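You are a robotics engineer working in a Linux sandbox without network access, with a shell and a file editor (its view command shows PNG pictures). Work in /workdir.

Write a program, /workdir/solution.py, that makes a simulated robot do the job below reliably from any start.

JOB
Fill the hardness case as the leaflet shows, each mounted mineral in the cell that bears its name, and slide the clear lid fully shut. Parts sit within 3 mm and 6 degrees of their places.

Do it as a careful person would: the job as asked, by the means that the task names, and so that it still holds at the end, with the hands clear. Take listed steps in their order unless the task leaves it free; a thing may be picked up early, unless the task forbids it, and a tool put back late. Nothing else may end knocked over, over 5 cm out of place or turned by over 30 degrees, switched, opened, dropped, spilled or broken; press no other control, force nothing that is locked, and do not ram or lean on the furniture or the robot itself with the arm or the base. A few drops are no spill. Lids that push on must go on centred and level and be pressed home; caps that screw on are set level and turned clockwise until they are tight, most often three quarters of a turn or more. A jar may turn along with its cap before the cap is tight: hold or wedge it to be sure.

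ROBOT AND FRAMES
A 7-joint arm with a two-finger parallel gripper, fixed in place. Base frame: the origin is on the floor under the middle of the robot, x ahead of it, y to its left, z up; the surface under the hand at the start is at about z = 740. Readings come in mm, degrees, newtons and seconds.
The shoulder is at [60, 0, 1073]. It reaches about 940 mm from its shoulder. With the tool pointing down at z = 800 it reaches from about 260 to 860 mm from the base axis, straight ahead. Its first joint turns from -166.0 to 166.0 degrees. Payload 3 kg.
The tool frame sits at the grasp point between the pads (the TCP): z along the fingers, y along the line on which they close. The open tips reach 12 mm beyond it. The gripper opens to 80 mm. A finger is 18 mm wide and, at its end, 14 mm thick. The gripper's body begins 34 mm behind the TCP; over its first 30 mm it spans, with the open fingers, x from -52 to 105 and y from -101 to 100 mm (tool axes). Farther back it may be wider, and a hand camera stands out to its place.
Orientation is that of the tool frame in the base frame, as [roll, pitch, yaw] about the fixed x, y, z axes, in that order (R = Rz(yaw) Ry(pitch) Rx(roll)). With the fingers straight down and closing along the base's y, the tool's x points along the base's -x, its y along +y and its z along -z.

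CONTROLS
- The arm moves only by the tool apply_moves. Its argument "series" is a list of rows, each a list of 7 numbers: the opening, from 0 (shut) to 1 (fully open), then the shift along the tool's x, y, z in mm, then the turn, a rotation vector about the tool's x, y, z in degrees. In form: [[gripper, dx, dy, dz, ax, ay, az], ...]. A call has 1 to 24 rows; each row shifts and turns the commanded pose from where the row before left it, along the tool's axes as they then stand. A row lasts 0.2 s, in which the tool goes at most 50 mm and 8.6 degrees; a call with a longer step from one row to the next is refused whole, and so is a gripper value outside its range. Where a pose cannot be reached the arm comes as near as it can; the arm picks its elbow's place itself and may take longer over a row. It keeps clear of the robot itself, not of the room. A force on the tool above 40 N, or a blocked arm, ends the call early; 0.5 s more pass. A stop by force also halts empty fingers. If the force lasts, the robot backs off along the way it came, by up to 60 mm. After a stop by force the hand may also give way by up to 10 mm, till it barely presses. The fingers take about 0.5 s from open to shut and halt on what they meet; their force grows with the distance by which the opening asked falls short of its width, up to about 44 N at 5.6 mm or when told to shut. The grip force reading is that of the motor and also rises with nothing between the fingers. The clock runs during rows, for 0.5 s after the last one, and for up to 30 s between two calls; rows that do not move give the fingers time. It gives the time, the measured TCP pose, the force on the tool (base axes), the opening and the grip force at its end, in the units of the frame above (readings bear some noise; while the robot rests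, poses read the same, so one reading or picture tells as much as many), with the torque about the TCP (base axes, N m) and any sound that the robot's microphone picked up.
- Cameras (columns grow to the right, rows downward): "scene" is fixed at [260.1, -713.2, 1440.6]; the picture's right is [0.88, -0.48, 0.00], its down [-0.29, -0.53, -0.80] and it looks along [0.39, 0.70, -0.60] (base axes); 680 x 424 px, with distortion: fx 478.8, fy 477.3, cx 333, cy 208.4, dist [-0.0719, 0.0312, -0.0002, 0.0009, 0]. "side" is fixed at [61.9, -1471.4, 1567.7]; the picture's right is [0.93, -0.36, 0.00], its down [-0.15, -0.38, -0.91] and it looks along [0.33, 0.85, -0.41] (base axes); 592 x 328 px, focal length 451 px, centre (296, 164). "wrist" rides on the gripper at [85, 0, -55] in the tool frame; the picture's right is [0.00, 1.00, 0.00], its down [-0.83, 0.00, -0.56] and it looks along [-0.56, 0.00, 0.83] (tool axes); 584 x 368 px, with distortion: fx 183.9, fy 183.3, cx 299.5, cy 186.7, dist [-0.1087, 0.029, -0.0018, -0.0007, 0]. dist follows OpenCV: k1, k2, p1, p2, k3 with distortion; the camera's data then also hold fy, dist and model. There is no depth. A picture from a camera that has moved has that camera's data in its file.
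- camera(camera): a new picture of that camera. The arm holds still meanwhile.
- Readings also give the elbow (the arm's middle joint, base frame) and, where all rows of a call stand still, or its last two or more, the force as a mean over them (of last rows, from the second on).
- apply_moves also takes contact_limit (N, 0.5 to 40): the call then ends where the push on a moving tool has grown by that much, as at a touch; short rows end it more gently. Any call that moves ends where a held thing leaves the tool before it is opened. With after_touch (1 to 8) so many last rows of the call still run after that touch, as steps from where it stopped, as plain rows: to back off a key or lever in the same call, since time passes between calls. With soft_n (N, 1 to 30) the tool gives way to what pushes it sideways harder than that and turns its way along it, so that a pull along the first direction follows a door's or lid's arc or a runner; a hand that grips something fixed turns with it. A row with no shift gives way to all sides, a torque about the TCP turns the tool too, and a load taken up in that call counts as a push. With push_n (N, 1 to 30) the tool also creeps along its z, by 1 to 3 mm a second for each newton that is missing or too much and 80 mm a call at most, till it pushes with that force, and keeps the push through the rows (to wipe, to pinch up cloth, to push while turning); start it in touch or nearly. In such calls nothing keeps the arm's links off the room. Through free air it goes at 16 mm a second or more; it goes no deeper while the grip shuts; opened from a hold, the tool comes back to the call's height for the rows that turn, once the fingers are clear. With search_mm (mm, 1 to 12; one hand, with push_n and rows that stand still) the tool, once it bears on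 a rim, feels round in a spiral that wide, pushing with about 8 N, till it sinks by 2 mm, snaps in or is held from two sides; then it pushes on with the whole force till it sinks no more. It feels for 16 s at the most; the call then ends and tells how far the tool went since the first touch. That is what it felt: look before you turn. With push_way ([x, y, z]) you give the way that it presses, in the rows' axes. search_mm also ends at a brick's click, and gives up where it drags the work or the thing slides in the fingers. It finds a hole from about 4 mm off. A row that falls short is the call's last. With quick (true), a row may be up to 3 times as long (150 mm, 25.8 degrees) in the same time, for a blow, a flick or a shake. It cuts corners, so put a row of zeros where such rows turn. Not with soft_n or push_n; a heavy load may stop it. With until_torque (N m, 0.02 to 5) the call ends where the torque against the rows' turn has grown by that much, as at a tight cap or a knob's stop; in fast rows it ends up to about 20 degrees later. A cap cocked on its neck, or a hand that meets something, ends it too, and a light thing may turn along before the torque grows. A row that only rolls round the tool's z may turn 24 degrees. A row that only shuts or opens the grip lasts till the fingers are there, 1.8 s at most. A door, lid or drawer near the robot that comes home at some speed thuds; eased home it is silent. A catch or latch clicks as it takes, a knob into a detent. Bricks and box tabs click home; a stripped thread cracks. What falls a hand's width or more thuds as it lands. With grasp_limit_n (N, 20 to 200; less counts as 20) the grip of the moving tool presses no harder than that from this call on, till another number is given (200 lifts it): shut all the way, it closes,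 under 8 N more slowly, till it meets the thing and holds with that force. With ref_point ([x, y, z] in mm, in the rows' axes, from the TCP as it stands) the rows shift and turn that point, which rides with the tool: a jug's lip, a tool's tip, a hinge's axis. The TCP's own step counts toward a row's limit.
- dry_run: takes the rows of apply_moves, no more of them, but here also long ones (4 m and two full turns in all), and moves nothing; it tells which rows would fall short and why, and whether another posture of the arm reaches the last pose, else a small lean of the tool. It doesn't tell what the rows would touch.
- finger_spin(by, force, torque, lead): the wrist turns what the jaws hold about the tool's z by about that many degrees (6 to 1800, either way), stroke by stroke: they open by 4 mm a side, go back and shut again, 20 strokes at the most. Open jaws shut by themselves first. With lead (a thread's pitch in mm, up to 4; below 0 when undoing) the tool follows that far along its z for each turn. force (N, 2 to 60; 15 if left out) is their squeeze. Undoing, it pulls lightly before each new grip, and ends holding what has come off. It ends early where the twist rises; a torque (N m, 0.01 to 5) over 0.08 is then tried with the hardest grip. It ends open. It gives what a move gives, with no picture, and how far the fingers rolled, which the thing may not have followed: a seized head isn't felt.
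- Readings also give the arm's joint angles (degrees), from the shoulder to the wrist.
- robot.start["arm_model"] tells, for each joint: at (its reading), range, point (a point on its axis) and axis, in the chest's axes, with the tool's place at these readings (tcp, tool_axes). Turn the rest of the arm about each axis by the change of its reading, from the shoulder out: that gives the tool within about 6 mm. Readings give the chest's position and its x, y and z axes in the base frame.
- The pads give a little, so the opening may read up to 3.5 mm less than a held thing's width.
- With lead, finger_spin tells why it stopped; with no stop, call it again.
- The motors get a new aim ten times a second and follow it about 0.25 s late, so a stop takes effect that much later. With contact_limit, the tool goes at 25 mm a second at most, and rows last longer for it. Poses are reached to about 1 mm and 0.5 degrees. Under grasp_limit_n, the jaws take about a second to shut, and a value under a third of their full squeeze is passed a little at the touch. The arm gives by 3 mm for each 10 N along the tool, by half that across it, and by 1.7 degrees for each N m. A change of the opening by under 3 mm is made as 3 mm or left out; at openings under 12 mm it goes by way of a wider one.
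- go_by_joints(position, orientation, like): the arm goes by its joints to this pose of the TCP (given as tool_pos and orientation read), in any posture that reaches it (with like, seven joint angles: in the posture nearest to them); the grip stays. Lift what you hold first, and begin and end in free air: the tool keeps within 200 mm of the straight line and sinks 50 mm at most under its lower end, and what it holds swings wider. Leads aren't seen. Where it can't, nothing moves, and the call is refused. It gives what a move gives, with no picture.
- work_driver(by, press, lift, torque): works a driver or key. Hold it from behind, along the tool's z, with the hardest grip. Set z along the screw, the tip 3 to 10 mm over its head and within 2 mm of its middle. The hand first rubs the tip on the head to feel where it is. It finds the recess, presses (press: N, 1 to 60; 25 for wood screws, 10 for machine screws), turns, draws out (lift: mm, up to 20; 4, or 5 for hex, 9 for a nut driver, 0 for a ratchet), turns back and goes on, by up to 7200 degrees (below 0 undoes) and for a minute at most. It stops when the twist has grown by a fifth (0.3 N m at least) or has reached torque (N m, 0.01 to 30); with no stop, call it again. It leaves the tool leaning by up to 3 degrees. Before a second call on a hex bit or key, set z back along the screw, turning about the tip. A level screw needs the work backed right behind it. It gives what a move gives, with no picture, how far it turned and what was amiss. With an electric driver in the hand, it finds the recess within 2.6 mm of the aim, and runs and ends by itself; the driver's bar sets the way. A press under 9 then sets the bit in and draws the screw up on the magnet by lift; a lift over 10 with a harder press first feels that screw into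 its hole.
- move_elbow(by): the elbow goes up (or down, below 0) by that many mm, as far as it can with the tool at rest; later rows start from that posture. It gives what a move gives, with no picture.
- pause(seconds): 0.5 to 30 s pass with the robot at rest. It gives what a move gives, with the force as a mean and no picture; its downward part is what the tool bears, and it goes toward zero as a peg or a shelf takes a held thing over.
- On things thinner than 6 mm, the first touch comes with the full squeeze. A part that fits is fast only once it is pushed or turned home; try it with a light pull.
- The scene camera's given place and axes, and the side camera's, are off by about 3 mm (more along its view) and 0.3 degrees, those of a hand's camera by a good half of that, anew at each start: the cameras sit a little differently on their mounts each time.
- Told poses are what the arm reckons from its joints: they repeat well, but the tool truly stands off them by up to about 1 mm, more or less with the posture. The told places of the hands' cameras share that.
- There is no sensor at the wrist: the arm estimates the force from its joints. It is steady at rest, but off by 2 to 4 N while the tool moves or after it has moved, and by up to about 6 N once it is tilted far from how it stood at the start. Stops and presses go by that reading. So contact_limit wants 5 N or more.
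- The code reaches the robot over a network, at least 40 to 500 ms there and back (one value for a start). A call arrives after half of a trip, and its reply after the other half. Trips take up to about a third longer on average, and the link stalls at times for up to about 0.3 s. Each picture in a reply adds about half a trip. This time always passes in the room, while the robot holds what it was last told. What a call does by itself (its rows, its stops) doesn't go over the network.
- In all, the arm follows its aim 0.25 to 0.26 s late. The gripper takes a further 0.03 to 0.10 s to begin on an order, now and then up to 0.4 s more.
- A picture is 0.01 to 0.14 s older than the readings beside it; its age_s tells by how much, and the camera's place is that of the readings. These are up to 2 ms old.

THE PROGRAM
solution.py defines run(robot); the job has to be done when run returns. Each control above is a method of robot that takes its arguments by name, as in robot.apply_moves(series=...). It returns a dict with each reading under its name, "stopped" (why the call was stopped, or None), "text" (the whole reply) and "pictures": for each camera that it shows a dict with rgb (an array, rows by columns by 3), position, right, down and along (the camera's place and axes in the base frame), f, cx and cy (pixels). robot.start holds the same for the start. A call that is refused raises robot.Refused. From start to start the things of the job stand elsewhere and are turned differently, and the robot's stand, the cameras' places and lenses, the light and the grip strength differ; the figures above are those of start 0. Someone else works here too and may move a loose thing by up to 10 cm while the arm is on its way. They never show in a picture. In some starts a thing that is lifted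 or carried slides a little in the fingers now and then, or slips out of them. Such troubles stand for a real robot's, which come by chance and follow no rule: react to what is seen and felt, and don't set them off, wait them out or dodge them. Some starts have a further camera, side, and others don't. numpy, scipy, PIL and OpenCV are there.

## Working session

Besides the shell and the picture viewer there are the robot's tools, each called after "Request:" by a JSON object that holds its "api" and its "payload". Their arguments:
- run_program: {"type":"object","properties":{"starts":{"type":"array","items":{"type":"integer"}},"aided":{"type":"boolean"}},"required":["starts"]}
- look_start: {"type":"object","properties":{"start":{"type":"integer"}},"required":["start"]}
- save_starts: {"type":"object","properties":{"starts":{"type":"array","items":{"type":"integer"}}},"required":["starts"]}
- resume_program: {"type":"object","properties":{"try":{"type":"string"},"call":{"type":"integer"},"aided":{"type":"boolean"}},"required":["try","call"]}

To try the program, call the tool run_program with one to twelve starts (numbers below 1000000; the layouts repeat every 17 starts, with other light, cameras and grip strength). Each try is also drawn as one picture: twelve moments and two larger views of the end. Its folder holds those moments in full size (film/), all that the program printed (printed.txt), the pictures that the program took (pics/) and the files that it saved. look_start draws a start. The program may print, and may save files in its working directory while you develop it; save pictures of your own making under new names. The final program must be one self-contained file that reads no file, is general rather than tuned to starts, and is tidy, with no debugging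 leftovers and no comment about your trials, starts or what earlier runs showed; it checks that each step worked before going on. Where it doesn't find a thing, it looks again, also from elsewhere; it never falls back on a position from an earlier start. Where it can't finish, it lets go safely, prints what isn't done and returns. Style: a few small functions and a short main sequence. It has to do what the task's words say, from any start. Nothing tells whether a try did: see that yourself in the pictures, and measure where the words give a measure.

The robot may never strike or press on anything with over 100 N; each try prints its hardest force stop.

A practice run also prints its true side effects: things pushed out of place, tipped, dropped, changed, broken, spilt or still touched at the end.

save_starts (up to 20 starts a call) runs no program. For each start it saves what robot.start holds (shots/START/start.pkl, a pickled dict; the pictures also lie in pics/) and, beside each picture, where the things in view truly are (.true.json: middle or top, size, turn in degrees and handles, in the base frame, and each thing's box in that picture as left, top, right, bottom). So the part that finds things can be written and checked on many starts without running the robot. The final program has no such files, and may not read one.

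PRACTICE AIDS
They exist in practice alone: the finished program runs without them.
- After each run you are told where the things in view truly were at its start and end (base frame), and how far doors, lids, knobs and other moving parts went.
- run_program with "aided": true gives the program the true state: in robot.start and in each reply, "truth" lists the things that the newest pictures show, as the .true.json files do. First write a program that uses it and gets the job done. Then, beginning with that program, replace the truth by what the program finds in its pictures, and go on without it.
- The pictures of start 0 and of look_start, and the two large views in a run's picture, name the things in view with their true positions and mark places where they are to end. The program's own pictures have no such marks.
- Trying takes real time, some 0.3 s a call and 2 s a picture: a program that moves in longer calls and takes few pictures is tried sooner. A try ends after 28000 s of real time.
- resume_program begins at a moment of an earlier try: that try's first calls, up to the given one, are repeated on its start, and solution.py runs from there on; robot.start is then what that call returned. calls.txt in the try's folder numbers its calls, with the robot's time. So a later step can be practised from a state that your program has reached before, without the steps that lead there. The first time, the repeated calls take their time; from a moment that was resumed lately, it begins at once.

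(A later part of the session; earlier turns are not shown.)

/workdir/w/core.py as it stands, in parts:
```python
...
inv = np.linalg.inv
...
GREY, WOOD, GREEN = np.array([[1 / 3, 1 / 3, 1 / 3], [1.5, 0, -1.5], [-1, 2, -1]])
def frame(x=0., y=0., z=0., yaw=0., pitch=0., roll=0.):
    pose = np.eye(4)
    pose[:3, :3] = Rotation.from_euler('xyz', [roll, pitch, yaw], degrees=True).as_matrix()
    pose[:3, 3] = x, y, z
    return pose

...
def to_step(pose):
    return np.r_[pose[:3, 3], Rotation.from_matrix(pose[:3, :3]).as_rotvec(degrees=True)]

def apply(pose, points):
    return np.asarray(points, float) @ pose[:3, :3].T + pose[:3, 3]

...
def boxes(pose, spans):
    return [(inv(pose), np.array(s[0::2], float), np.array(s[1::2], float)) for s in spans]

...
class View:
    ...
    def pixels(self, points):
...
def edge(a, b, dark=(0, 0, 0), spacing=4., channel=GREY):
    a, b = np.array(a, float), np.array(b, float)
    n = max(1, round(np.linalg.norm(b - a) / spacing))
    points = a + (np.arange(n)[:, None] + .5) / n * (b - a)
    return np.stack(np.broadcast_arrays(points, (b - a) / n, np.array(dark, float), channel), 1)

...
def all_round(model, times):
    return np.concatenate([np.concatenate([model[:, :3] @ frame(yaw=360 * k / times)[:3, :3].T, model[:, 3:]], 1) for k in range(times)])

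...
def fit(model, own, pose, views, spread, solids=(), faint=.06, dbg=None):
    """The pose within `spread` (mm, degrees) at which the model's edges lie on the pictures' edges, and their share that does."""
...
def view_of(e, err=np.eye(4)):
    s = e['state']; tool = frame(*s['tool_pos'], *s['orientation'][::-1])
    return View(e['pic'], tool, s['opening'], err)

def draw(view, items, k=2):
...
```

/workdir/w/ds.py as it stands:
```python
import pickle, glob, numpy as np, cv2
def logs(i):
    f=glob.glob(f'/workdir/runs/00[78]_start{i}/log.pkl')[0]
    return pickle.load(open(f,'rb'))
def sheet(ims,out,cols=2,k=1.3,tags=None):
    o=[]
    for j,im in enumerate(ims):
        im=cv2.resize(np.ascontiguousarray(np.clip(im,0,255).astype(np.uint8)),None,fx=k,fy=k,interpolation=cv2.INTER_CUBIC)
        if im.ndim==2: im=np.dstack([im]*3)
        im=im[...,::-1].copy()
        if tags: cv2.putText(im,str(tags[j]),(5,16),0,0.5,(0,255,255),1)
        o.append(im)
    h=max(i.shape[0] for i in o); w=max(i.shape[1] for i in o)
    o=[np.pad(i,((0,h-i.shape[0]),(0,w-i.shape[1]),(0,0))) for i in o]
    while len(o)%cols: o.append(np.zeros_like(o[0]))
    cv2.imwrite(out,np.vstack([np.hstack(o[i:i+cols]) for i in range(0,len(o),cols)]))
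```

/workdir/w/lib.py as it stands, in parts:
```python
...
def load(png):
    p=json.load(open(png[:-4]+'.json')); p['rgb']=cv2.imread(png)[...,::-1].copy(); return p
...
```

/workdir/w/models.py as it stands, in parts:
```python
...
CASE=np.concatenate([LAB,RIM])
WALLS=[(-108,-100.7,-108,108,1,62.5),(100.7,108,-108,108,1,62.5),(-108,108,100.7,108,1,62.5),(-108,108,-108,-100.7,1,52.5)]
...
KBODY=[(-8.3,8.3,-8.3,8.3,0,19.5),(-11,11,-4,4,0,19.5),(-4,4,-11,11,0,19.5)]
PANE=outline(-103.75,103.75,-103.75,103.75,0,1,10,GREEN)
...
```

View /workdir/start0/pics/000_scene.png

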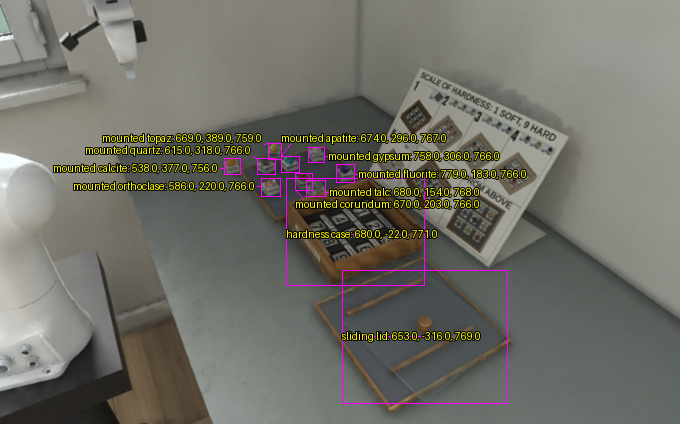

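```bash
cd /workdir; ls runs/002_start0 runs/002_start0/pics runs/003_start17/pics runs/004_start0/pics | head -80; cat runs/006_start0/printed.txt | head -60; cat runs/007_start1/printed.txt | head -30
```

```text
runs/002_start0:
calls.txt
film
film.png
pics
printed.txt
solution.py

runs/002_start0/pics:
000_scene.json
000_scene.png
000_side.json
000_side.png
000_wrist.json
000_wrist.png
002_wrist.json
002_wrist.png
005_wrist.json
005_wrist.png
007_wrist.json
007_wrist.png
009_wrist.json
009_wrist.png
012_wrist.json
012_wrist.png
014_wrist.json
014_wrist.png
016_wrist.json
016_wrist.png
019_wrist.json
019_wrist.png
021_wrist.json
021_wrist.png
023_wrist.json
023_wrist.png
026_wrist.json
026_wrist.png
029_wrist.json
029_wrist.png
031_wrist.json
031_wrist.png
033_wrist.json
033_wrist.png
036_wrist.json
036_wrist.png
038_wrist.json
038_wrist.png
040_wrist.json
040_wrist.png
043_wrist.json
043_wrist.png

runs/003_start17/pics:
000_scene.json
000_scene.png
000_side.json
000_side.png
000_wrist.json
000_wrist.png
058_wrist.json
058_wrist.png
060_wrist.json
060_wrist.png
062_wrist.json
062_wrist.png
064_wrist.json
064_wrist.png
067_wrist.json
067_wrist.png
069_wrist.json
069_wrist.png
071_wrist.json
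071_wrist.png

runs/004_start0/pics:
000_scene.json
000_scene.png
000_side.json
000_side.png
000_wrist.json
{'name': 'sliding lid', 'centre': [653.0, -316.0, 769.0], 'size': [208.0, 207.0, 24.0], 'yaw': 9.0, 'tilt': 0, 'foot_top_z': [757.0, 781.0]}
down 10.4 [652.9, -315.8, 774.8] [-179.8, 0.2, -171.3] [2.0, -0.3, 1.7] [0.02, 0.24, 0.17] 44.1 0.0
shut 12.2 [652.9, -315.7, 774.9] [-179.8, 0.2, -171.3] [-0.3, 1.5, 6.7] [0.13, 0.23, 0.01] 23.6 43.9
lift 14.5 [652.9, -316.0, 830.5] [-179.8, 0.2, -171.2] [0.5, -0.1, -0.5] [0.0, 0.26, -0.05] 23.6 43.8
turn 19.4 [675.3, -262.2, 830.6] [179.9, 0.0, -91.1] [0.6, -0.4, -0.7] [0.06, 0.1, 0.14] 23.6 43.9
(array([ 676., -263.,    0.]), 89.0, {'name': 'sliding lid', 'centre': [676.0, -263.0, 825.0], 'size': [208.0, 207.0, 24.0], 'yaw': 89.0, 'tilt': 0, 'foot_top_z': [812.0, 838.0]}) (array([680., -22.,   0.]), -91.0, {'name': 'hardness case', 'centre': [680.0, -22.0, 771.0], 'size': [218.0, 218.0, 63.0], 'yaw': -91.0, 'tilt': 0, 'foot_top_z': [740.0, 803.0]})
pre 21.6 [676.1, -247.9, 813.5] [179.9, 0.0, -91.1] [0.1, 0.7, -0.7] [0.04, 0.11, 0.14] 23.6 44.4
(array([ 677., -248.,    0.]), 89.0, {'name': 'sliding lid', 'centre': [677.0, -248.0, 807.0], 'size': [208.0, 207.0, 24.0], 'yaw': 89.0, 'tilt': 0, 'foot_top_z': [794.0, 820.0]}) (array([680., -22.,   0.]), -91.0, {'name': 'hardness case', 'centre': [680.0, -22.0, 771.0], 'size': [218.0, 218.0, 63.0], 'yaw': -91.0, 'tilt': 0, 'foot_top_z': [740.0, 803.0]})
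in-210 23.8 [676.3, -231.9, 813.5] [179.9, 0.0, -91.1] [1.5, -0.5, -1.1] [0.11, 0.17, -0.04] 23.6 43.9
{'name': 'sliding lid', 'centre': [677.0, -232.0, 808.0], 'size': [208.0, 207.0, 24.0], 'yaw': 89.0, 'tilt': 0, 'foot_top_z': [795.0, 821.0]} (array([680., -22.,   0.]), -91.0)
in-200 26.1 [676.3, -222.2, 812.6] [179.9, 0.0, -91.1] [-0.1, -0.8, -1.0] [0.14, 0.07, 0.07] 23.6 44.3
{'name': 'sliding lid', 'centre': [677.0, -223.0, 807.0], 'size': [208.0, 207.0, 24.0], 'yaw': 89.0, 'tilt': 0, 'foot_top_z': [794.0, 820.0]} (array([680., -22.,   0.]), -91.0)
in-190 28.2 [676.4, -212.0, 811.5] [180.0, 0.1, -90.7] [1.6, -1.0, -0.8] [0.15, 0.1, -0.1] 23.6 44.0
      {'name': 'sliding lid', 'centre': [677.0, -212.0, 806.0], 'size': [208.0, 207.0, 24.0], 'yaw': 90.0, 'tilt': 0, 'foot_top_z': [793.0, 818.0]} (array([680., -22.,   0.]), -91.0)
in-170 30.4 [677.5, -192.5, 811.6] [180.0, 0.1, -90.7] [1.0, -0.7, -0.5] [0.03, 0.18, -0.02] 23.6 44.2
      {'name': 'sliding lid', 'centre': [678.0, -193.0, 806.0], 'size': [208.0, 207.0, 24.0], 'yaw': 90.0, 'tilt': 0, 'foot_top_z': [793.0, 818.0]} (array([680., -22.,   0.]), -91.0)
in-130 34.2 [677.6, -151.9, 811.7] [180.0, 0.1, -90.7] [0.6, -0.3, -1.7] [-0.07, 0.06, -0.01] 23.6 44.1
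      {'name': 'sliding lid', 'centre': [678.0, -152.0, 806.0], 'size': [208.0, 207.0, 24.0], 'yaw': 90.0, 'tilt': 0, 'foot_top_z': [793.0, 818.0]} (array([680., -22.,   0.]), -91.0)
in-90 37.2 [677.8, -111.3, 811.9] [180.0, 0.1, -90.7] [1.6, -0.3, -0.7] [0.06, 0.3, 0.01] 23.6 43.6
      {'name': 'sliding lid', 'centre': [679.0, -112.0, 806.0], 'size': [208.0, 207.0, 24.0], 'yaw': 90.0, 'tilt': 0, 'foot_top_z': [794.0, 819.0]} (array([680., -22.,   0.]), -91.0)
in-50 40.8 [678.9, -71.2, 811.9] [179.9, 0.2, -90.6] [1.3, -0.5, -1.6] [0.06, 0.2, 0.03] 23.6 43.9
      {'name': 'sliding lid', 'centre': [680.0, -72.0, 806.0], 'size': [208.0, 207.0, 24.0], 'yaw': 90.0, 'tilt': 0, 'foot_top_z': [794.0, 818.0]} (array([680., -21.,   0.]), -91.0)
in-20 43.4 [679.1, -42.3, 812.1] [180.0, 0.1, -90.6] [1.1, -0.2, 0.0] [0.09, 0.14, 0.04] 23.6 43.6
      {'name': 'sliding lid', 'centre': [680.0, -43.0, 806.0], 'size': [208.0, 207.0, 24.0], 'yaw': 90.0, 'tilt': 0, 'foot_top_z': [794.0, 818.0]} (array([680., -21.,   0.]), -91.0)
in-10 45.0 [679.2, -32.0, 811.8] [-180.0, 0.1, -90.7] [1.0, -0.1, 0.3] [0.03, 0.22, 0.02] 23.6 43.7
      {'name': 'sliding lid', 'centre': [680.0, -32.0, 806.0], 'size': [208.0, 207.0, 24.0], 'yaw': 90.0, 'tilt': 0, 'foot_top_z': [794.0, 818.0]} (array([680., -21.,   0.]), -91.0)
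in-5 46.5 [679.6, -26.8, 811.5] [180.0, 0.1, -90.6] [1.0, -0.2, 0.3] [0.04, 0.21, 0.06] 23.6 44.1
      {'name': 'sliding lid', 'centre': [680.0, -27.0, 805.0], 'size': [208.0, 207.0, 24.0], 'yaw': 90.0, 'tilt': 0, 'foot_top_z': [793.0, 818.0]} (array([680., -21.,   0.]), -91.0)
in0 47.9 [680.3, -24.0, 811.7] [-180.0, 0.0, -90.9] [1.1, -3.9, 0.4] [-0.01, 0.17, -0.04] 23.6 44.3
      {'name': 'sliding lid', 'centre': [681.0, -24.0, 806.0], 'size': [208.0, 207.0, 24.0], 'yaw': 89.0, 'tilt': 0, 'foot_top_z': [794.0, 818.0]} (array([680., -20.,   0.]), -91.0)
in4 49.8 [679.9, -18.4, 811.9] [-180.0, 0.0, -90.8] [0.3, -3.7, -0.3] [0.09, 0.01, 0.06] 23.6 44.3
      {'name': 'sliding lid', 'centre': [681.0, -19.0, 806.0], 'size': [208.0, 207.0, 24.0], 'yaw': 89.0, 'tilt': 0, 'foot_top_z': [793.0, 818.0]} (array([680., -15.,   0.]), -91.0)
in8 51.2 [680.2, -15.0, 811.6] [-180.0, 0.0, -90.8] [0.6, -4.5, -0.4] [0.01, 0.01, 0.07] 23.6 43.7
      {'name': 'sliding lid', 'centre': [681.0, -15.0, 805.0], 'size': [208.0, 207.0, 24.0], 'yaw': 89.0, 'tilt': 0, 'foot_top_z': [793.0, 818.0]} (array([680., -11.,   0.]), -91.0)
in12 52.7 [680.5, -10.6, 811.4] [-180.0, 0.0, -90.7] [0.8, -4.0, 0.0] [0.0, 0.06, 0.1] 23.6 43.8
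      {'name': 'sliding lid', 'centre': [681.0, -11.0, 805.0], 'size': [208.0, 207.0, 24.0], 'yaw': 90.0, 'tilt': 0, 'foot_top_z': [793.0, 818.0]} (array([680.,  -7.,   0.]), -90.0)
open 54.2 [680.5, -8.4, 811.5] [-180.0, 0.0, -90.7] [0.8, -0.5, 1.6] [0.14, 0.15, 0.02] 48.6 0.1
grip mounted calcite 44.8 [574.5, 281.0, 770.8] [-179.8, 0.1, -144.8] [-1.8, -0.2, 2.3] [-0.07, -0.09, -0.01] 33.0 35.8
  lifted [574.3, 281.9, 835.7] 33.0 [575.0, 281.0, 830.0] [814.0, 846.0] 0
  carried [613.4, -44.2, 835.6] 33.0 [613.0, -46.0, 830.0] [813.0, 848.0] 4
  above 33.0 {'name': 'mounted calcite', 'centre': [614.0, -43.0, 782.0], 'size': [34.0, 34.0, 33.0], 'yaw': 175.0, 'tilt': 4, 'foot_top_z': [764.0, 799.0]}
  set 53.5 [614.5, -42.5, 772.8] [-176.0, -0.1, 175.0] [-0.8, -1.4, 1.2] [0.24, -0.01, 0.06] 33.0 35.9
  open 54.7 [614.5, -42.5, 772.8] [-176.1, -0.1, 175.0] [-0.6, -1.4, 1.0] [0.22, -0.01, 0.06] 39.1 0.0
  placed mounted calcite [-0.7  0.8  0. ] [750.0, 783.0] 0 0.0 case [0. 0. 0.]
grip mounted gypsum 64.7 [541.6, 427.0, 761.9] [-179.9, -0.2, -97.0] [0.3, -0.1, -0.3] [0.12, 0.07, -0.05] 33.0 36.2
  lifted [541.1, 427.0, 836.3] 33.0 [542.0, 427.0, 831.0] [814.0, 848.0] 0
  carried [619.2, 13.8, 835.2] 33.0 [620.0, 13.0, 830.0] [813.0, 847.0] 1
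  above 33.0 {'name': 'mounted gypsum', 'centre': [620.0, 13.0, 781.0], 'size': [34.0, 34.0, 34.0], 'yaw': -5.0, 'tilt': 1, 'foot_top_z': [764.0, 798.0]}
   stopped: stopped in row 6: the force on the tool changed by as much as was asked; the commanded pose now lies on the row's line, as far along as the tool got
  set 74.1 [619.6, 14.0, 776.5] [179.9, 0.0, 175.1] [-0.4, -0.3, 2.4] [0.2, 0.1, -0.08] 33.0 36.4
  search time: 81.0 | tool_pos: [616.5, 13.5, 771.5] | orientation: [180.0, -0.4, 174.1] | contact_force: [-0.7, 0.5, 0.4] | mean force: [-1.93, 1.15, 7.06] | ft_torque: [-0.05, -0.06, -0.11] | opening: 33.0 | gripper_force: 35.7 | joint angles: [-5.0, 32.4, 5.7, 123.7, -7.2, 24.6, 12.2] | elbow: [298.0, -13.1, 1296.0] | joints allow a turn about the tool's z of: [150.0, -260.0] | the tool went since the first touch: [-3.0, -0.7, -4.2] | chest position: [0.0, 0.0, 1073.1] | chest axes: [[1.0, 0.0, -0.0001], [0.0, 1.0, 0.0], [0.0001, 0.0, 1.0]] | stopped in row 3: it sank and bears again, or is held from two sides; the commanded pose is now the measured one
  open 82.2 [616.5, 13.6, 771.4] [-180.0, -0.3, 174.2] [-0.1, 0.7, 1.6] [-0.08, -0.02, -0.13] 39.1 0.1
  placed mounted gypsum [0.2 0.1 0. ] [750.0, 784.0] 0 0.0 case [-3. -1.  0.]
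grip mounted fluorite 90.5 [708.8, 204.0, 771.5] [180.0, -0.1, -170.9] [-1.1, 1.5, -0.1] [-0.1, -0.09, 0.02] 33.0 36.2
  lifted [708.2, 204.0, 836.1] 33.0 [708.0, 203.0, 831.0] [813.0, 848.0] 0
  carried [564.1, 75.8, 835.5] 33.0 [564.0, 76.0, 830.0] [811.0, 850.0] 7
  above 33.0 {'name': 'mounted fluorite', 'centre': [564.0, 73.0, 781.0], 'size': [34.0, 34.0, 35.0], 'yaw': -96.0, 'tilt': 7, 'foot_top_z': [762.0, 801.0]}
  set 98.5 [564.4, 73.8, 774.5] [172.9, 0.1, 174.0] [0.1, -1.8, 3.3] [0.3, 0.19, -0.11] 33.0 36.6
  open 99.7 [564.5, 73.7, 773.2] [172.9, 0.1, 174.0] [0.0, -1.5, 0.9] [0.28, 0.1, -0.07] 39.1 0.1
  placed mounted fluorite [-1.1 -0.7  0. ] [750.0, 785.0] 0 0.0 case [0. 0. 0.]
grip mounted orthoclase 108.0 [598.0, 194.6, 771.4] [179.7, -0.2, 174.8] [-0.2, 0.6, 0.4] [0.02, -0.03, 0.03] 33.0 35.6
  lifted [598.2, 195.2, 836.3] 33.0 [598.0, 195.0, 830.0] [814.0, 847.0] 0
  carried [552.9, -39.2, 836.7] 33.0 [552.0, -40.0, 831.0] [813.0, 849.0] 4
  above 33.0 {'name': 'mounted orthoclase', 'centre': [553.0, -39.0, 782.0], 'size': [34.0, 34.0, 33.0], 'yaw': 84.0, 'tilt': 4, 'foot_top_z': [764.0, 800.0]}
   stopped: stopped in row 7: the force on the tool changed by as much as was asked; the commanded pose now lies on the row's line, as far along as the tool got
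  set 116.4 [554.0, -38.2, 773.5] [-176.0, 0.2, 174.2] [-1.4, 0.9, 0.9] [0.0, -0.11, -0.08] 33.0 36.4
  open 117.6 [554.0, -38.2, 773.5] [-175.9, 0.2, 174.2] [-1.4, 0.9, 0.6] [-0.01, -0.13, -0.07] 39.1 0.1
```

```bash
cd /workdir/w; cat > t18.py <<'E'
from models import *; from ds import *
ERR=pickle.load(open('err.pkl','rb'))
ims=[]
for i in (0,):
    L=logs(i); t={**L[-1]['truth'],**L[1]['truth']}; lf=t['hardness case leaflet']; print(lf)
    e=L[0]; v=view_of(e,ERR[i]); ims.append(e['pic']['rgb'][::-1,::-1])
import glob
sheet(ims,'a.png',1,2)
print(L[0]['truth']['mounted talc'],L[0]['truth']['sliding lid'],L[0]['truth'].keys())
E
python t18.py
```

```text
{'name': 'hardness case leaflet', 'centre': [955.0, -29.0, 873.0], 'size': [420.0, 193.0, 265.0], 'yaw': -85.0, 'tilt': 0, 'foot_top_z': [740.0, 1005.0]}
{'name': 'mounted talc', 'centre': [680.0, 154.0, 768.0], 'size': [34.0, 34.0, 38.0], 'yaw': -86.0, 'tilt': 0, 'foot_top_z': [749.0, 787.0]} {'name': 'sliding lid', 'centre': [653.0, -316.0, 769.0], 'size': [208.0, 207.0, 24.0], 'yaw': 9.0, 'tilt': 0, 'foot_top_z': [757.0, 781.0]} dict_keys(['hardness case', 'mounted talc', 'mounted gypsum', 'mounted calcite', 'mounted fluorite', 'mounted apatite', 'mounted orthoclase', 'mounted quartz', 'mounted topaz', 'mounted corundum', 'sliding lid', 'mineral board', 'lid board', 'hardness case leaflet'])
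```

```bash
cd /workdir/w; python - <<'E'
import cv2,glob
from ds import sheet
f=sorted(glob.glob('../runs/002_start0/pics/*wrist.png'))
ims=[cv2.imread(x)[::-1,::-1,::-1] for x in f]
sheet(ims,'b.png',4,.6,[x[-13:-10] for x in f])
E
```

```text
(no output)
```

View /workdir/w/b.png

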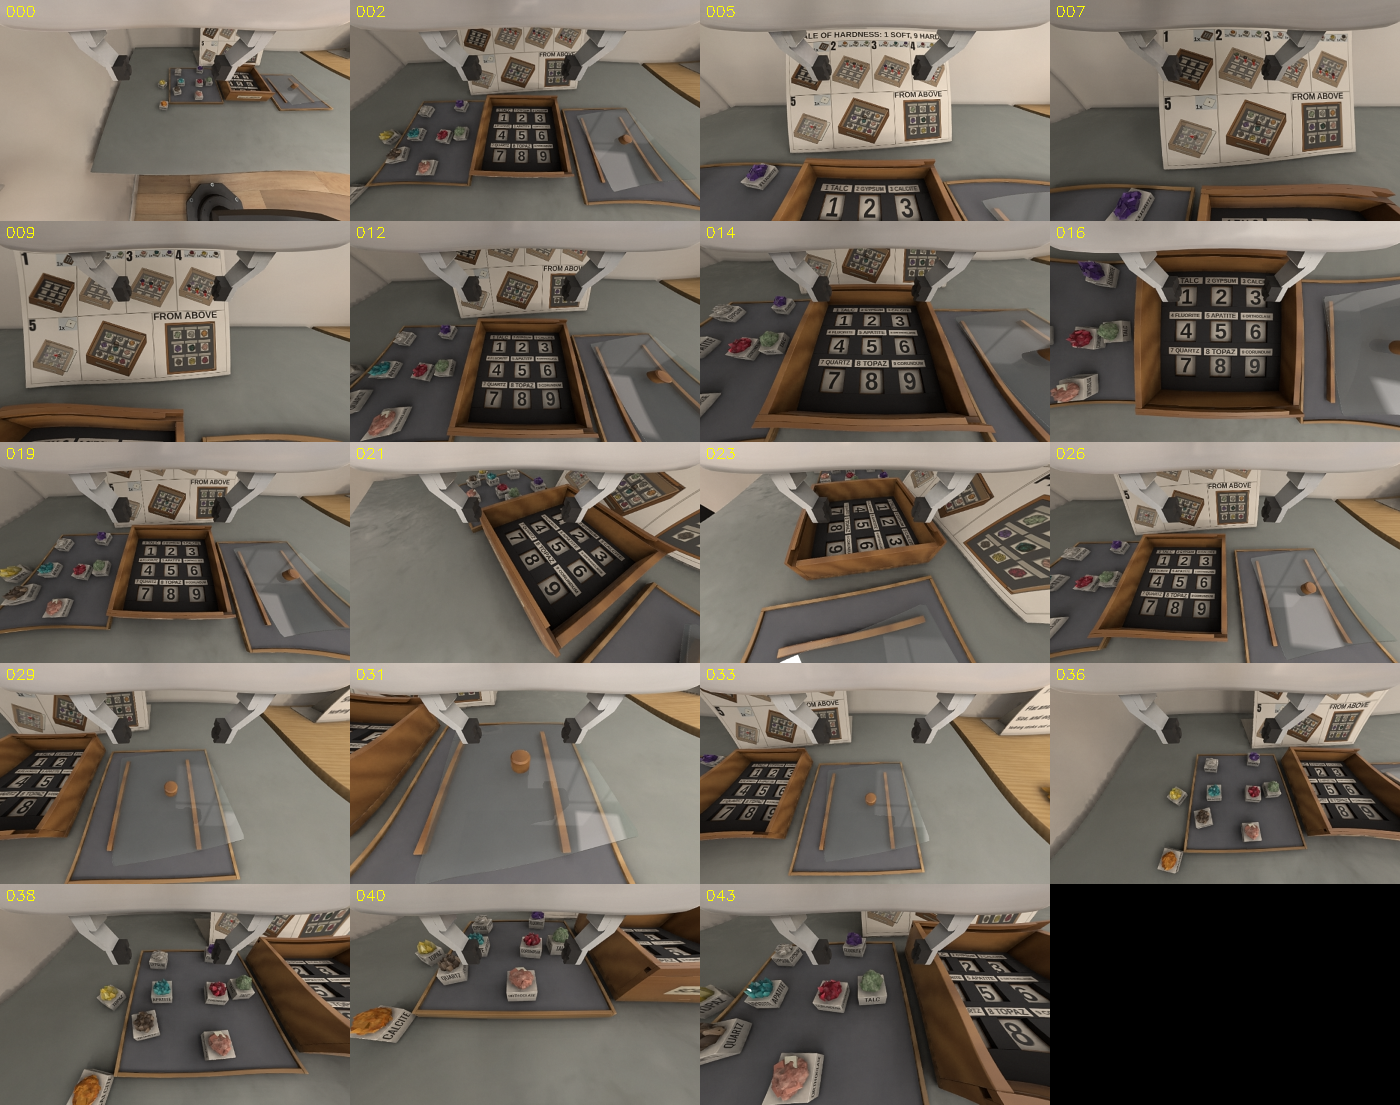

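```bash
cd /workdir/w; cat > t19.py <<'E'
from models import *; from ds import *
np.set_printoptions(suppress=True,linewidth=200)
for i in range(6):
    for e in logs(i):
        if e['tag'][:5]=='above':
            n=e['tag'].split()[1]; s=e['state']; H=frame(*s['tool_pos'],*s['orientation'][::-1])@frame(pitch=180); t=e['truth']['mounted '+n]
            low=t['foot_top_z'][0]+17*np.sin(np.radians(t['tilt']))
            d=apply(inv(H),[*t['centre'][:2],low+16])
            if abs(d[0])>1.8 or abs(d[2]+6)>1.8 or abs(t['tilt']-np.degrees(np.arccos(H[2,2])))>1.5: print(i,n,np.round(d,1),t['tilt'],round(np.degrees(np.arccos(H[2,2]))))
E
python t19.py; grep -n "LOST" -A2 ../runs/007_*/printed.txt | cut -c1-300; ls ../runs/006_start0 ../runs/006_start0/pics ../runs/006_start17/pics; cat ../runs/006_start0/pics/$(ls ../runs/006_start0/pics | grep wrist.json | tail -1); tail -45 ../runs/006_start0/solution.py
```

```text
0 orthoclase [ 0.7  0.1 -8.8] 4 4
0 topaz [ 0.4 -0.1 -8. ] 0 0
1 corundum [  0.2  -0.  -10.4] 4 4
2 orthoclase [ -1.   -0.5 -11.9] 4 4
3 gypsum [-0.4 -0.7 -8. ] 0 0
3 topaz [-1.1 -0.7 -7.9] 1 0
4 talc [ 0.2 -0.5 -8.6] 7 7
4 calcite [-0.   0.3 -8.1] 4 4
5 calcite [ -0.2   1.  -14.8] 4 4
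5 gypsum [-0.3  0.1 -8.3] 0 0
5 apatite [-0.7  0.9 -8.8] 0 0
../runs/007_start2/printed.txt:12:LOST in carry
../runs/007_start2/printed.txt-13-{'name': 'mounted calcite', 'centre': [808.0, -86.0, 772.0], 'size': [34.0, 34.0, 33.0], 'yaw': -76.0, 'tilt': 17, 'foot_top_z': [750.0, 794.0]}
../runs/007_start2/printed.txt-14-grip mounted fluorite 83.8 [726.6, 284.2, 771.2] [180.0, 0.0, -153.3] [0.1, 0.3, 1.8] [-0.12, 0.06, 0.23] 33.1 33.0
--
../runs/007_start2/printed.txt:42:LOST in carry
../runs/007_start2/printed.txt-43-{'name': 'mounted corundum', 'centre': [678.0, 258.0, 766.0], 'size': [34.0, 34.0, 35.0], 'yaw': 93.0, 'tilt': 0, 'foot_top_z': [749.0, 784.0]}
../runs/007_start2/printed.txt-44-grip mounted corundum 175.9 [677.4, 258.1, 771.5] [180.0, 0.1, -87.1] [0.1, 0.3, 0.0] [-0.11, 0.14, 0.11] 33.1 33.0
../runs/006_start0:
calls.txt
film
film.png
pics
printed.txt
solution.py

../runs/006_start0/pics:
000_scene.json
000_scene.png
000_side.json
000_side.png
000_wrist.json
000_wrist.png
002_wrist.json
002_wrist.png
005_wrist.json
005_wrist.png
007_wrist.json
007_wrist.png
011_wrist.json
011_wrist.png
013_wrist.json
013_wrist.png
016_wrist.json
016_wrist.png
018_wrist.json
018_wrist.png
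020_wrist.json
020_wrist.png
023_wrist.json
023_wrist.png
026_wrist.json
026_wrist.png
030_wrist.json
030_wrist.png
038_wrist.json
038_wrist.png
045_wrist.json
045_wrist.png
048_wrist.json
048_wrist.png
050_wrist.json
050_wrist.png
053_wrist.json
053_wrist.png

../runs/006_start17/pics:
000_scene.json
000_scene.png
000_side.json
000_side.png
000_wrist.json
000_wrist.png
002_wrist.json
002_wrist.png
004_wrist.json
004_wrist.png
007_wrist.json
007_wrist.png
010_wrist.json
010_wrist.png
012_wrist.json
012_wrist.png
016_wrist.json
016_wrist.png
018_wrist.json
018_wrist.png
021_wrist.json
021_wrist.png
023_wrist.json
023_wrist.png
026_wrist.json
026_wrist.png
030_wrist.json
030_wrist.png
038_wrist.json
038_wrist.png
045_wrist.json
045_wrist.png
047_wrist.json
047_wrist.png
050_wrist.json
050_wrist.png
052_wrist.json
052_wrist.png
{"position": [676.7, -166.3, 934.8], "right": [-0.9998, 0.0198, -0.0033], "down": [0.0145, 0.8266, 0.5626], "along": [0.014, 0.5624, -0.8268], "f": 183.9, "cx": 299.5, "cy": 186.7, "fy": 183.3, "dist": [-0.1087, 0.029, -0.0018, -0.0007, 0], "model": "radial", "age_s": 0.093}        for k in range(n):
            rows.append([s.grip,*map(float,Rk.T@d),*map(float,np.degrees(rv/n))]); Rk=Rk@Rot.from_rotvec(rv/n).as_matrix()
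        rows+=[[s.grip,0,0,0,0,0,0]]*rest
        for k in range(0,len(rows),24):
            s.last=s.robot.apply_moves(series=rows[k:k+24],**kw)
            if s.last['stopped']: print('   stopped:',s.last['stopped']); break
        s.pos,s.R=pos,R
        s.sync(1 if s.last['stopped'] or np.linalg.norm(pos-s.last['tool_pos'])>2.5 else .3)
        return s.last
def down(yaw=0,pitch=0,roll=0):
    return rot('z',yaw)@rot('y',-pitch)@rot('x',roll)@np.diag([-1.,1,-1])
CAM=np.array([85,0,-55.])
def cam_at(p,R): return np.array(p,float)-R@CAM
def p(tag,r): print(tag,r['time'],r['tool_pos'],r['orientation'],r['contact_force'],r['ft_torque'],r['opening'],r['gripper_force'])
def run(robot):
    a=Arm(robot)
    def T(n):
        t={t['name']:t for t in a.last['truth']}[n]; return np.array(t['centre'][:2]+[0]),t['yaw'],t
    def pic(): robot.camera(camera='wrist')
    quarter = 90 if robot.start['tool_pos'][1]<300 else 0
    a.move([620,-200,950],down(0)); a.last={**a.last,**robot.camera(camera='wrist')}
    l,ly,t=T('sliding lid')
    a.move(l+[0,0,850],down(0)); a.last={**a.last,**robot.camera(camera='wrist')}
    l,ly,t=T('sliding lid'); print(t)
    gy=(ly+quarter+90)%180-90      # camera looks along the sliding direction
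    a.move(l+[0,0,820],down(gy),grip=.55); pic()
    p('down',a.move(l+[0,0,775],step=10))
    p('shut',a.move(grip=0,rest=0)); pic()
    p('lift',a.move(l+[0,0,830],step=15)); pic()
    c,cy,_=T('hardness case'); cy+=90; Rz=rot('z',cy)
    p('turn',a.move(c+Rz@[0,-240,830],down(cy+90),step=20,turn=5)); a.last={**a.last,**robot.camera(camera='wrist')}
    print(T('sliding lid'),T('hardness case'))
    c,cy,_=T('hardness case'); cy+=90; Rz=rot('z',cy)
    z=793+18
    p('pre',a.move(c+Rz@[0,-225,z+2],down(cy+90),step=10)); pic()
    print(T('sliding lid'),T('hardness case'))
    for y in (-210,-200):
        p('in%d'%y,a.move(c+Rz@[0,y,z+2],step=4,contact_limit=8)); print(T('sliding lid')[2],T('hardness case')[:2]); pic()
    for y in (-190,-170,-130,-90,-50,-20,-10,-5,0,4,8,12):
        p('in%d'%y,a.move(c+Rz@[0,y,z+.3],step=4,contact_limit=15)); print('     ',T('sliding lid')[2],T('hardness case')[:2])
        if y in(-170,-90,0): pic()
    p('open',a.move(grip=.6)); a.move(a.pos+[0,0,60]); pic()
    a.move(c+[20,0,930],down(0)); pic()
    a.move(c+Rz@[0,60,900],down(cy+90)); pic()
    a.move(c+Rz@[0,-60,880],down(cy+90)); pic()
```

```bash
cd /workdir/w; cat > t20.py <<'E'
from models import *; from ds import *; import json
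np.set_printoptions(suppress=True,linewidth=200)
ERR=pickle.load(open('err.pkl','rb'))
MNT=np.eye(4); MNT[:3,:3]=Rotation.from_matrix(np.c_[[0,1,0],[-.829,0,-.559],[-.559,0,.829]]).as_matrix(); MNT[:3,3]=85,0,-55
ring=lambda z:all_round(edge((11.8,-1.5,z),(11.8,1.5,z),(1,0,0),3,WOOD),24)
KNOB=np.concatenate([ring(19),ring(0)])
ims=[];tg=[]
for k in (11,13,16,18,23,26,38,45):
    f=f'../runs/006_start0/pics/{k:03d}_wrist'
    p=json.load(open(f+'.json')); p['rgb']=cv2.imread(f+'.png')[...,::-1].copy()
    v=View(p); tool=v.told@inv(MNT); v=View(p,tool,26,ERR[0]); H=tool@frame(pitch=180)
    G=H@frame(z=-14)
    case=frame(680,-22,740,-1); sol=boxes(case,WALLS)
    K,s=fit(KNOB,KBODY,G,[v],[3,.5,8,.1,.1,.1],(),faint=.15)
    P,s2=fit(np.concatenate([PANE,KNOB]),KBODY,K,[v],[1,1,1,1,3,3],(),faint=.03)
    C,s3=fit(CASE,WALLS,case,[v],[6,6,1,.3,.3,3])
    print(k,np.round(to_step(inv(H)@K),1),round(s,2),np.round(to_step(inv(H)@P),1),round(s2,2),np.round(to_step(inv(case)@C),1),round(s3,2))
    ims.append(draw(v,[(np.concatenate([PANE,KNOB]),KBODY,P,[])],1.3)); tg.append(k)
sheet(ims,'a.png',2,1,tg)
E
python t20.py
```

```text
11 [  0.9   0.  -16.2   0.   -0.    0. ] 0.69 [  0.8   0.2 -15.9   0.8  -0.8  -1.1] 0.4 [0. 0. 0. 0. 0. 0.] 0.0
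13 [  1.1   0.  -16.3   0.   -0.    0. ] 0.67 [  1.1   0.2 -16.2   0.8  -0.9  -1.4] 0.37 [-1.8  0.6  0.   0.1  0.1  0.5] 0.71
16 [  1.2   0.1 -16.4  -0.   -0.    0. ] 0.64 [  1.1  -0.  -16.3  -0.5  -0.2   1.4] 0.4 [-1.6 -0.4  0.1  0.   0.   0.2] 0.6
18 [  1.1   0.1 -16.3  -0.   -0.    0. ] 0.66 [  1.    0.1 -16.3  -0.3   0.3   1.4] 0.39 [-0.   7.5  0.6 -0.1  0.  -0. ] 0.74
23 [  1.2   0.1 -16.5  -0.   -0.   -0. ] 0.66 [  1.1  -0.  -16.4  -0.4   0.2   1.5] 0.38 [-1.6  6.8  0.4 -0.1 -0.   0.3] 0.65
26 [  1.    0.1 -16.4  -0.   -0.    0. ] 0.67 [  1.1   0.  -16.2  -0.4  -0.8   2.4] 0.38 [-1.4  0.3  0.   0.   0.  -0. ] 0.65
38 [  1.    0.  -16.4   0.   -0.   -0. ] 0.66 [  1.4   0.2 -16.9   0.5  -0.1   0.8] 0.42 [-0.6  2.   0.1  0.1  0.1  0.7] 0.62
45 [  0.3  -0.  -15.3   0.    0.   -0. ] 0.19 [  0.3  -0.5 -15.2  -0.4   0.5   1.1] 0.17 [-0.5 -1.3 -0.4  0.   0.   0.8] 0.48
```

View /workdir/w/a.png

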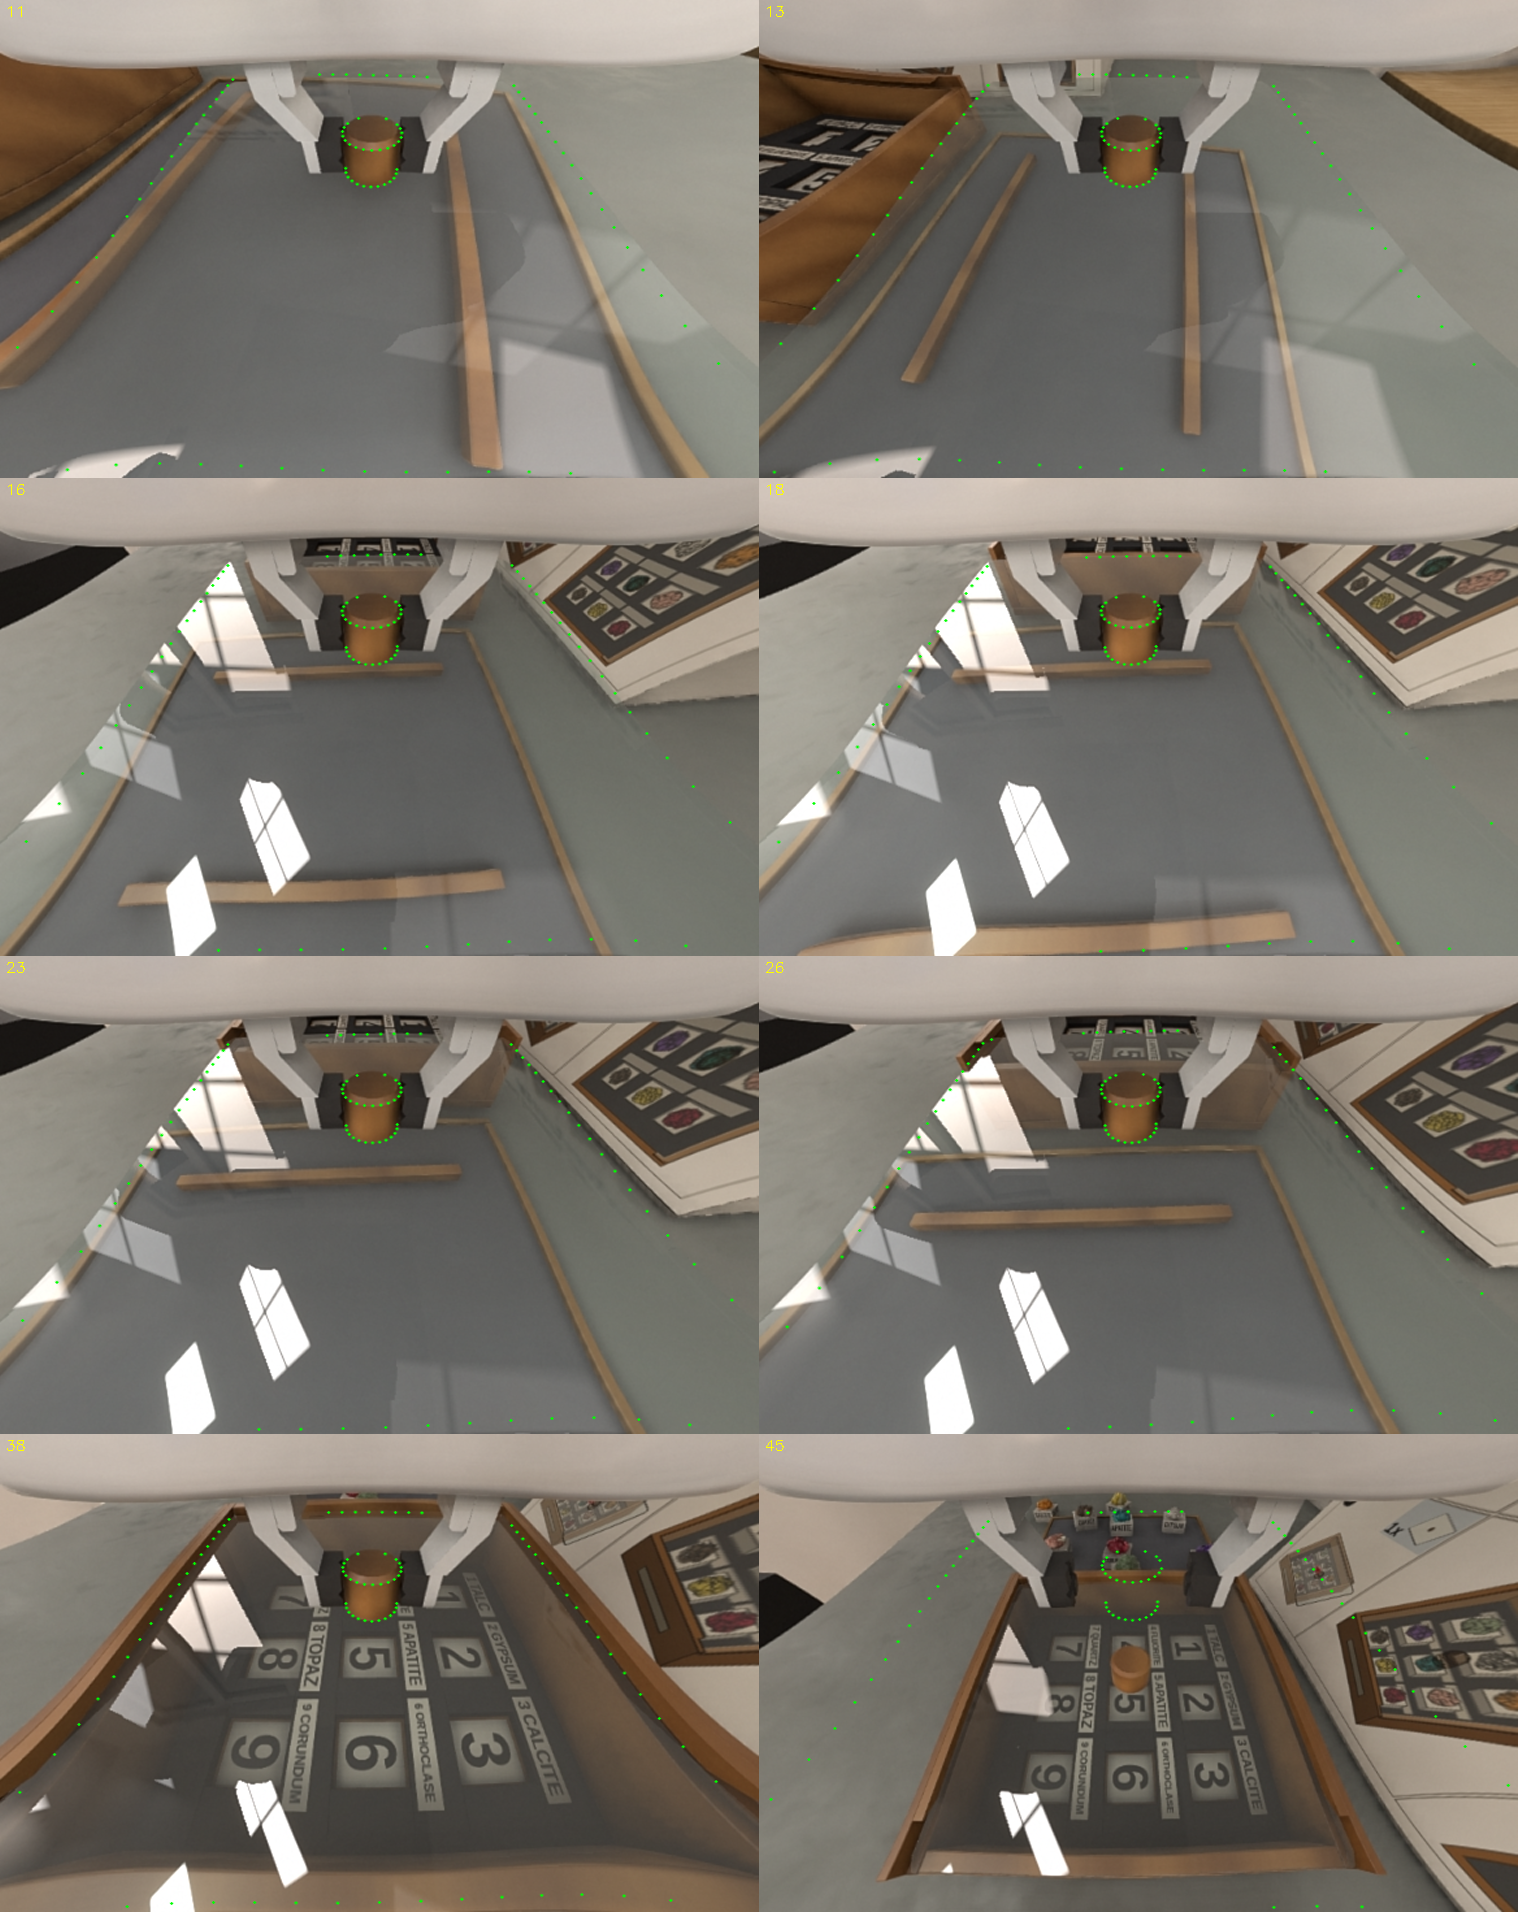

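```bash
cd /workdir/w; cat > t21.py <<'E'
from models import *; from ds import *; import json
np.set_printoptions(suppress=True,linewidth=200)
ERR=pickle.load(open('err.pkl','rb'))
ring=lambda z,r:all_round(edge((r,-1.5,z),(r,1.5,z),(1,0,0),3,WOOD),24)
ims=[]
for i in range(17):
    L=logs(i); es=[e for e in L if e['tag'][:3] in('lid','cor')][1:]; vs=[view_of(e,ERR[i]) for e in es]
    l=es[0]['truth']['sliding lid']
    if l['tilt']>1: continue
    T=frame(*l['centre'][:2],l['foot_top_z'][1]-20,l['yaw']); out=[]
    for z in(20,0):
        best=max(((fit(ring(z,r),KBODY,T,vs,[2,2,4,.1,.1,.1],faint=.15),r) for r in(11,11.5,12,12.5)),key=lambda a:a[0][1])
        out+=[np.round((best[0][0]-T)[:3,3],1),round(best[0][1],2),best[1]]
    P,s=fit(PANE,[],T,vs,[2,2,4,.1,.1,1],faint=.03)
    print(i,l['foot_top_z'],*out,np.round((P-T)[:3,3],1),round(s,2))
    if i in(0,6,8):
        for v in vs[:4]:
            c=v.pixels(apply(T,[0,0,10])); im=draw(v,[(np.concatenate([ring(20,12),ring(0,12)]),KBODY,T,[])],6)[::-1,::-1]
            u,w=(c*6).astype(int); ims.append(im[w-150:w+150,u-150:u+150][::-1,::-1])
sheet(ims,'a.png',4,1)
E
python t21.py
```

```text
0 [757.0, 781.0] [-0.4  0.8 -2.9] 0.75 12 [-0.3  1.  -0.7] 0.86 11.5 [-0.4  1.1 -0.6] 0.42
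3 [757.0, 781.0] [ 0.3  2.  -2.6] 0.74 12 [0.2 1.8 0. ] 0.86 11.5 [ 0.6  1.7 -0.6] 0.37
4 [757.0, 781.0] [-1.   0.2 -2.3] 0.74 12 [-0.9  0.3 -0.1] 0.84 11.5 [-0.8  0.3 -0.1] 0.31
5 [757.0, 781.0] [-0.9 -0.  -2.3] 0.69 12 [-0.8 -0.2  0. ] 0.83 11.5 [-0.5  0.  -0.6] 0.32
6 [757.0, 781.0] [ 0.3  0.5 -2.4] 0.71 12 [ 0.1  0.5 -1. ] 0.85 11 [ 0.6  0.6 -0.7] 0.36
7 [757.0, 781.0] [ 0.8 -0.9 -2.2] 0.71 12 [ 0.8 -0.9 -1.2] 0.83 11 [ 0.8 -0.8 -0.5] 0.37
8 [757.0, 781.0] [-0.   0.4 -2.7] 0.76 12 [ 0.2  0.3 -1.8] 0.83 11 [ 0.2  0.4 -0.7] 0.37
9 [757.0, 781.0] [ 0.3  0.4 -1.9] 0.71 12 [ 0.1  0.5 -0.4] 0.84 11 [ 0.5  0.5 -0.3] 0.43
10 [757.0, 781.0] [-0.5 -1.3 -2.6] 0.68 12 [-0.5 -1.2 -0.1] 0.85 11.5 [-0.4 -1.3 -0.6] 0.37
11 [757.0, 781.0] [ 0.5  0.2 -2.4] 0.68 12 [ 0.5  0.1 -0.2] 0.85 11.5 [ 0.7  0.3 -0.3] 0.37
13 [757.0, 781.0] [-0.3  0.3 -2.5] 0.7 12 [-0.5  0.6 -0.9] 0.84 11 [-0.1  0.5 -0.6] 0.31
```

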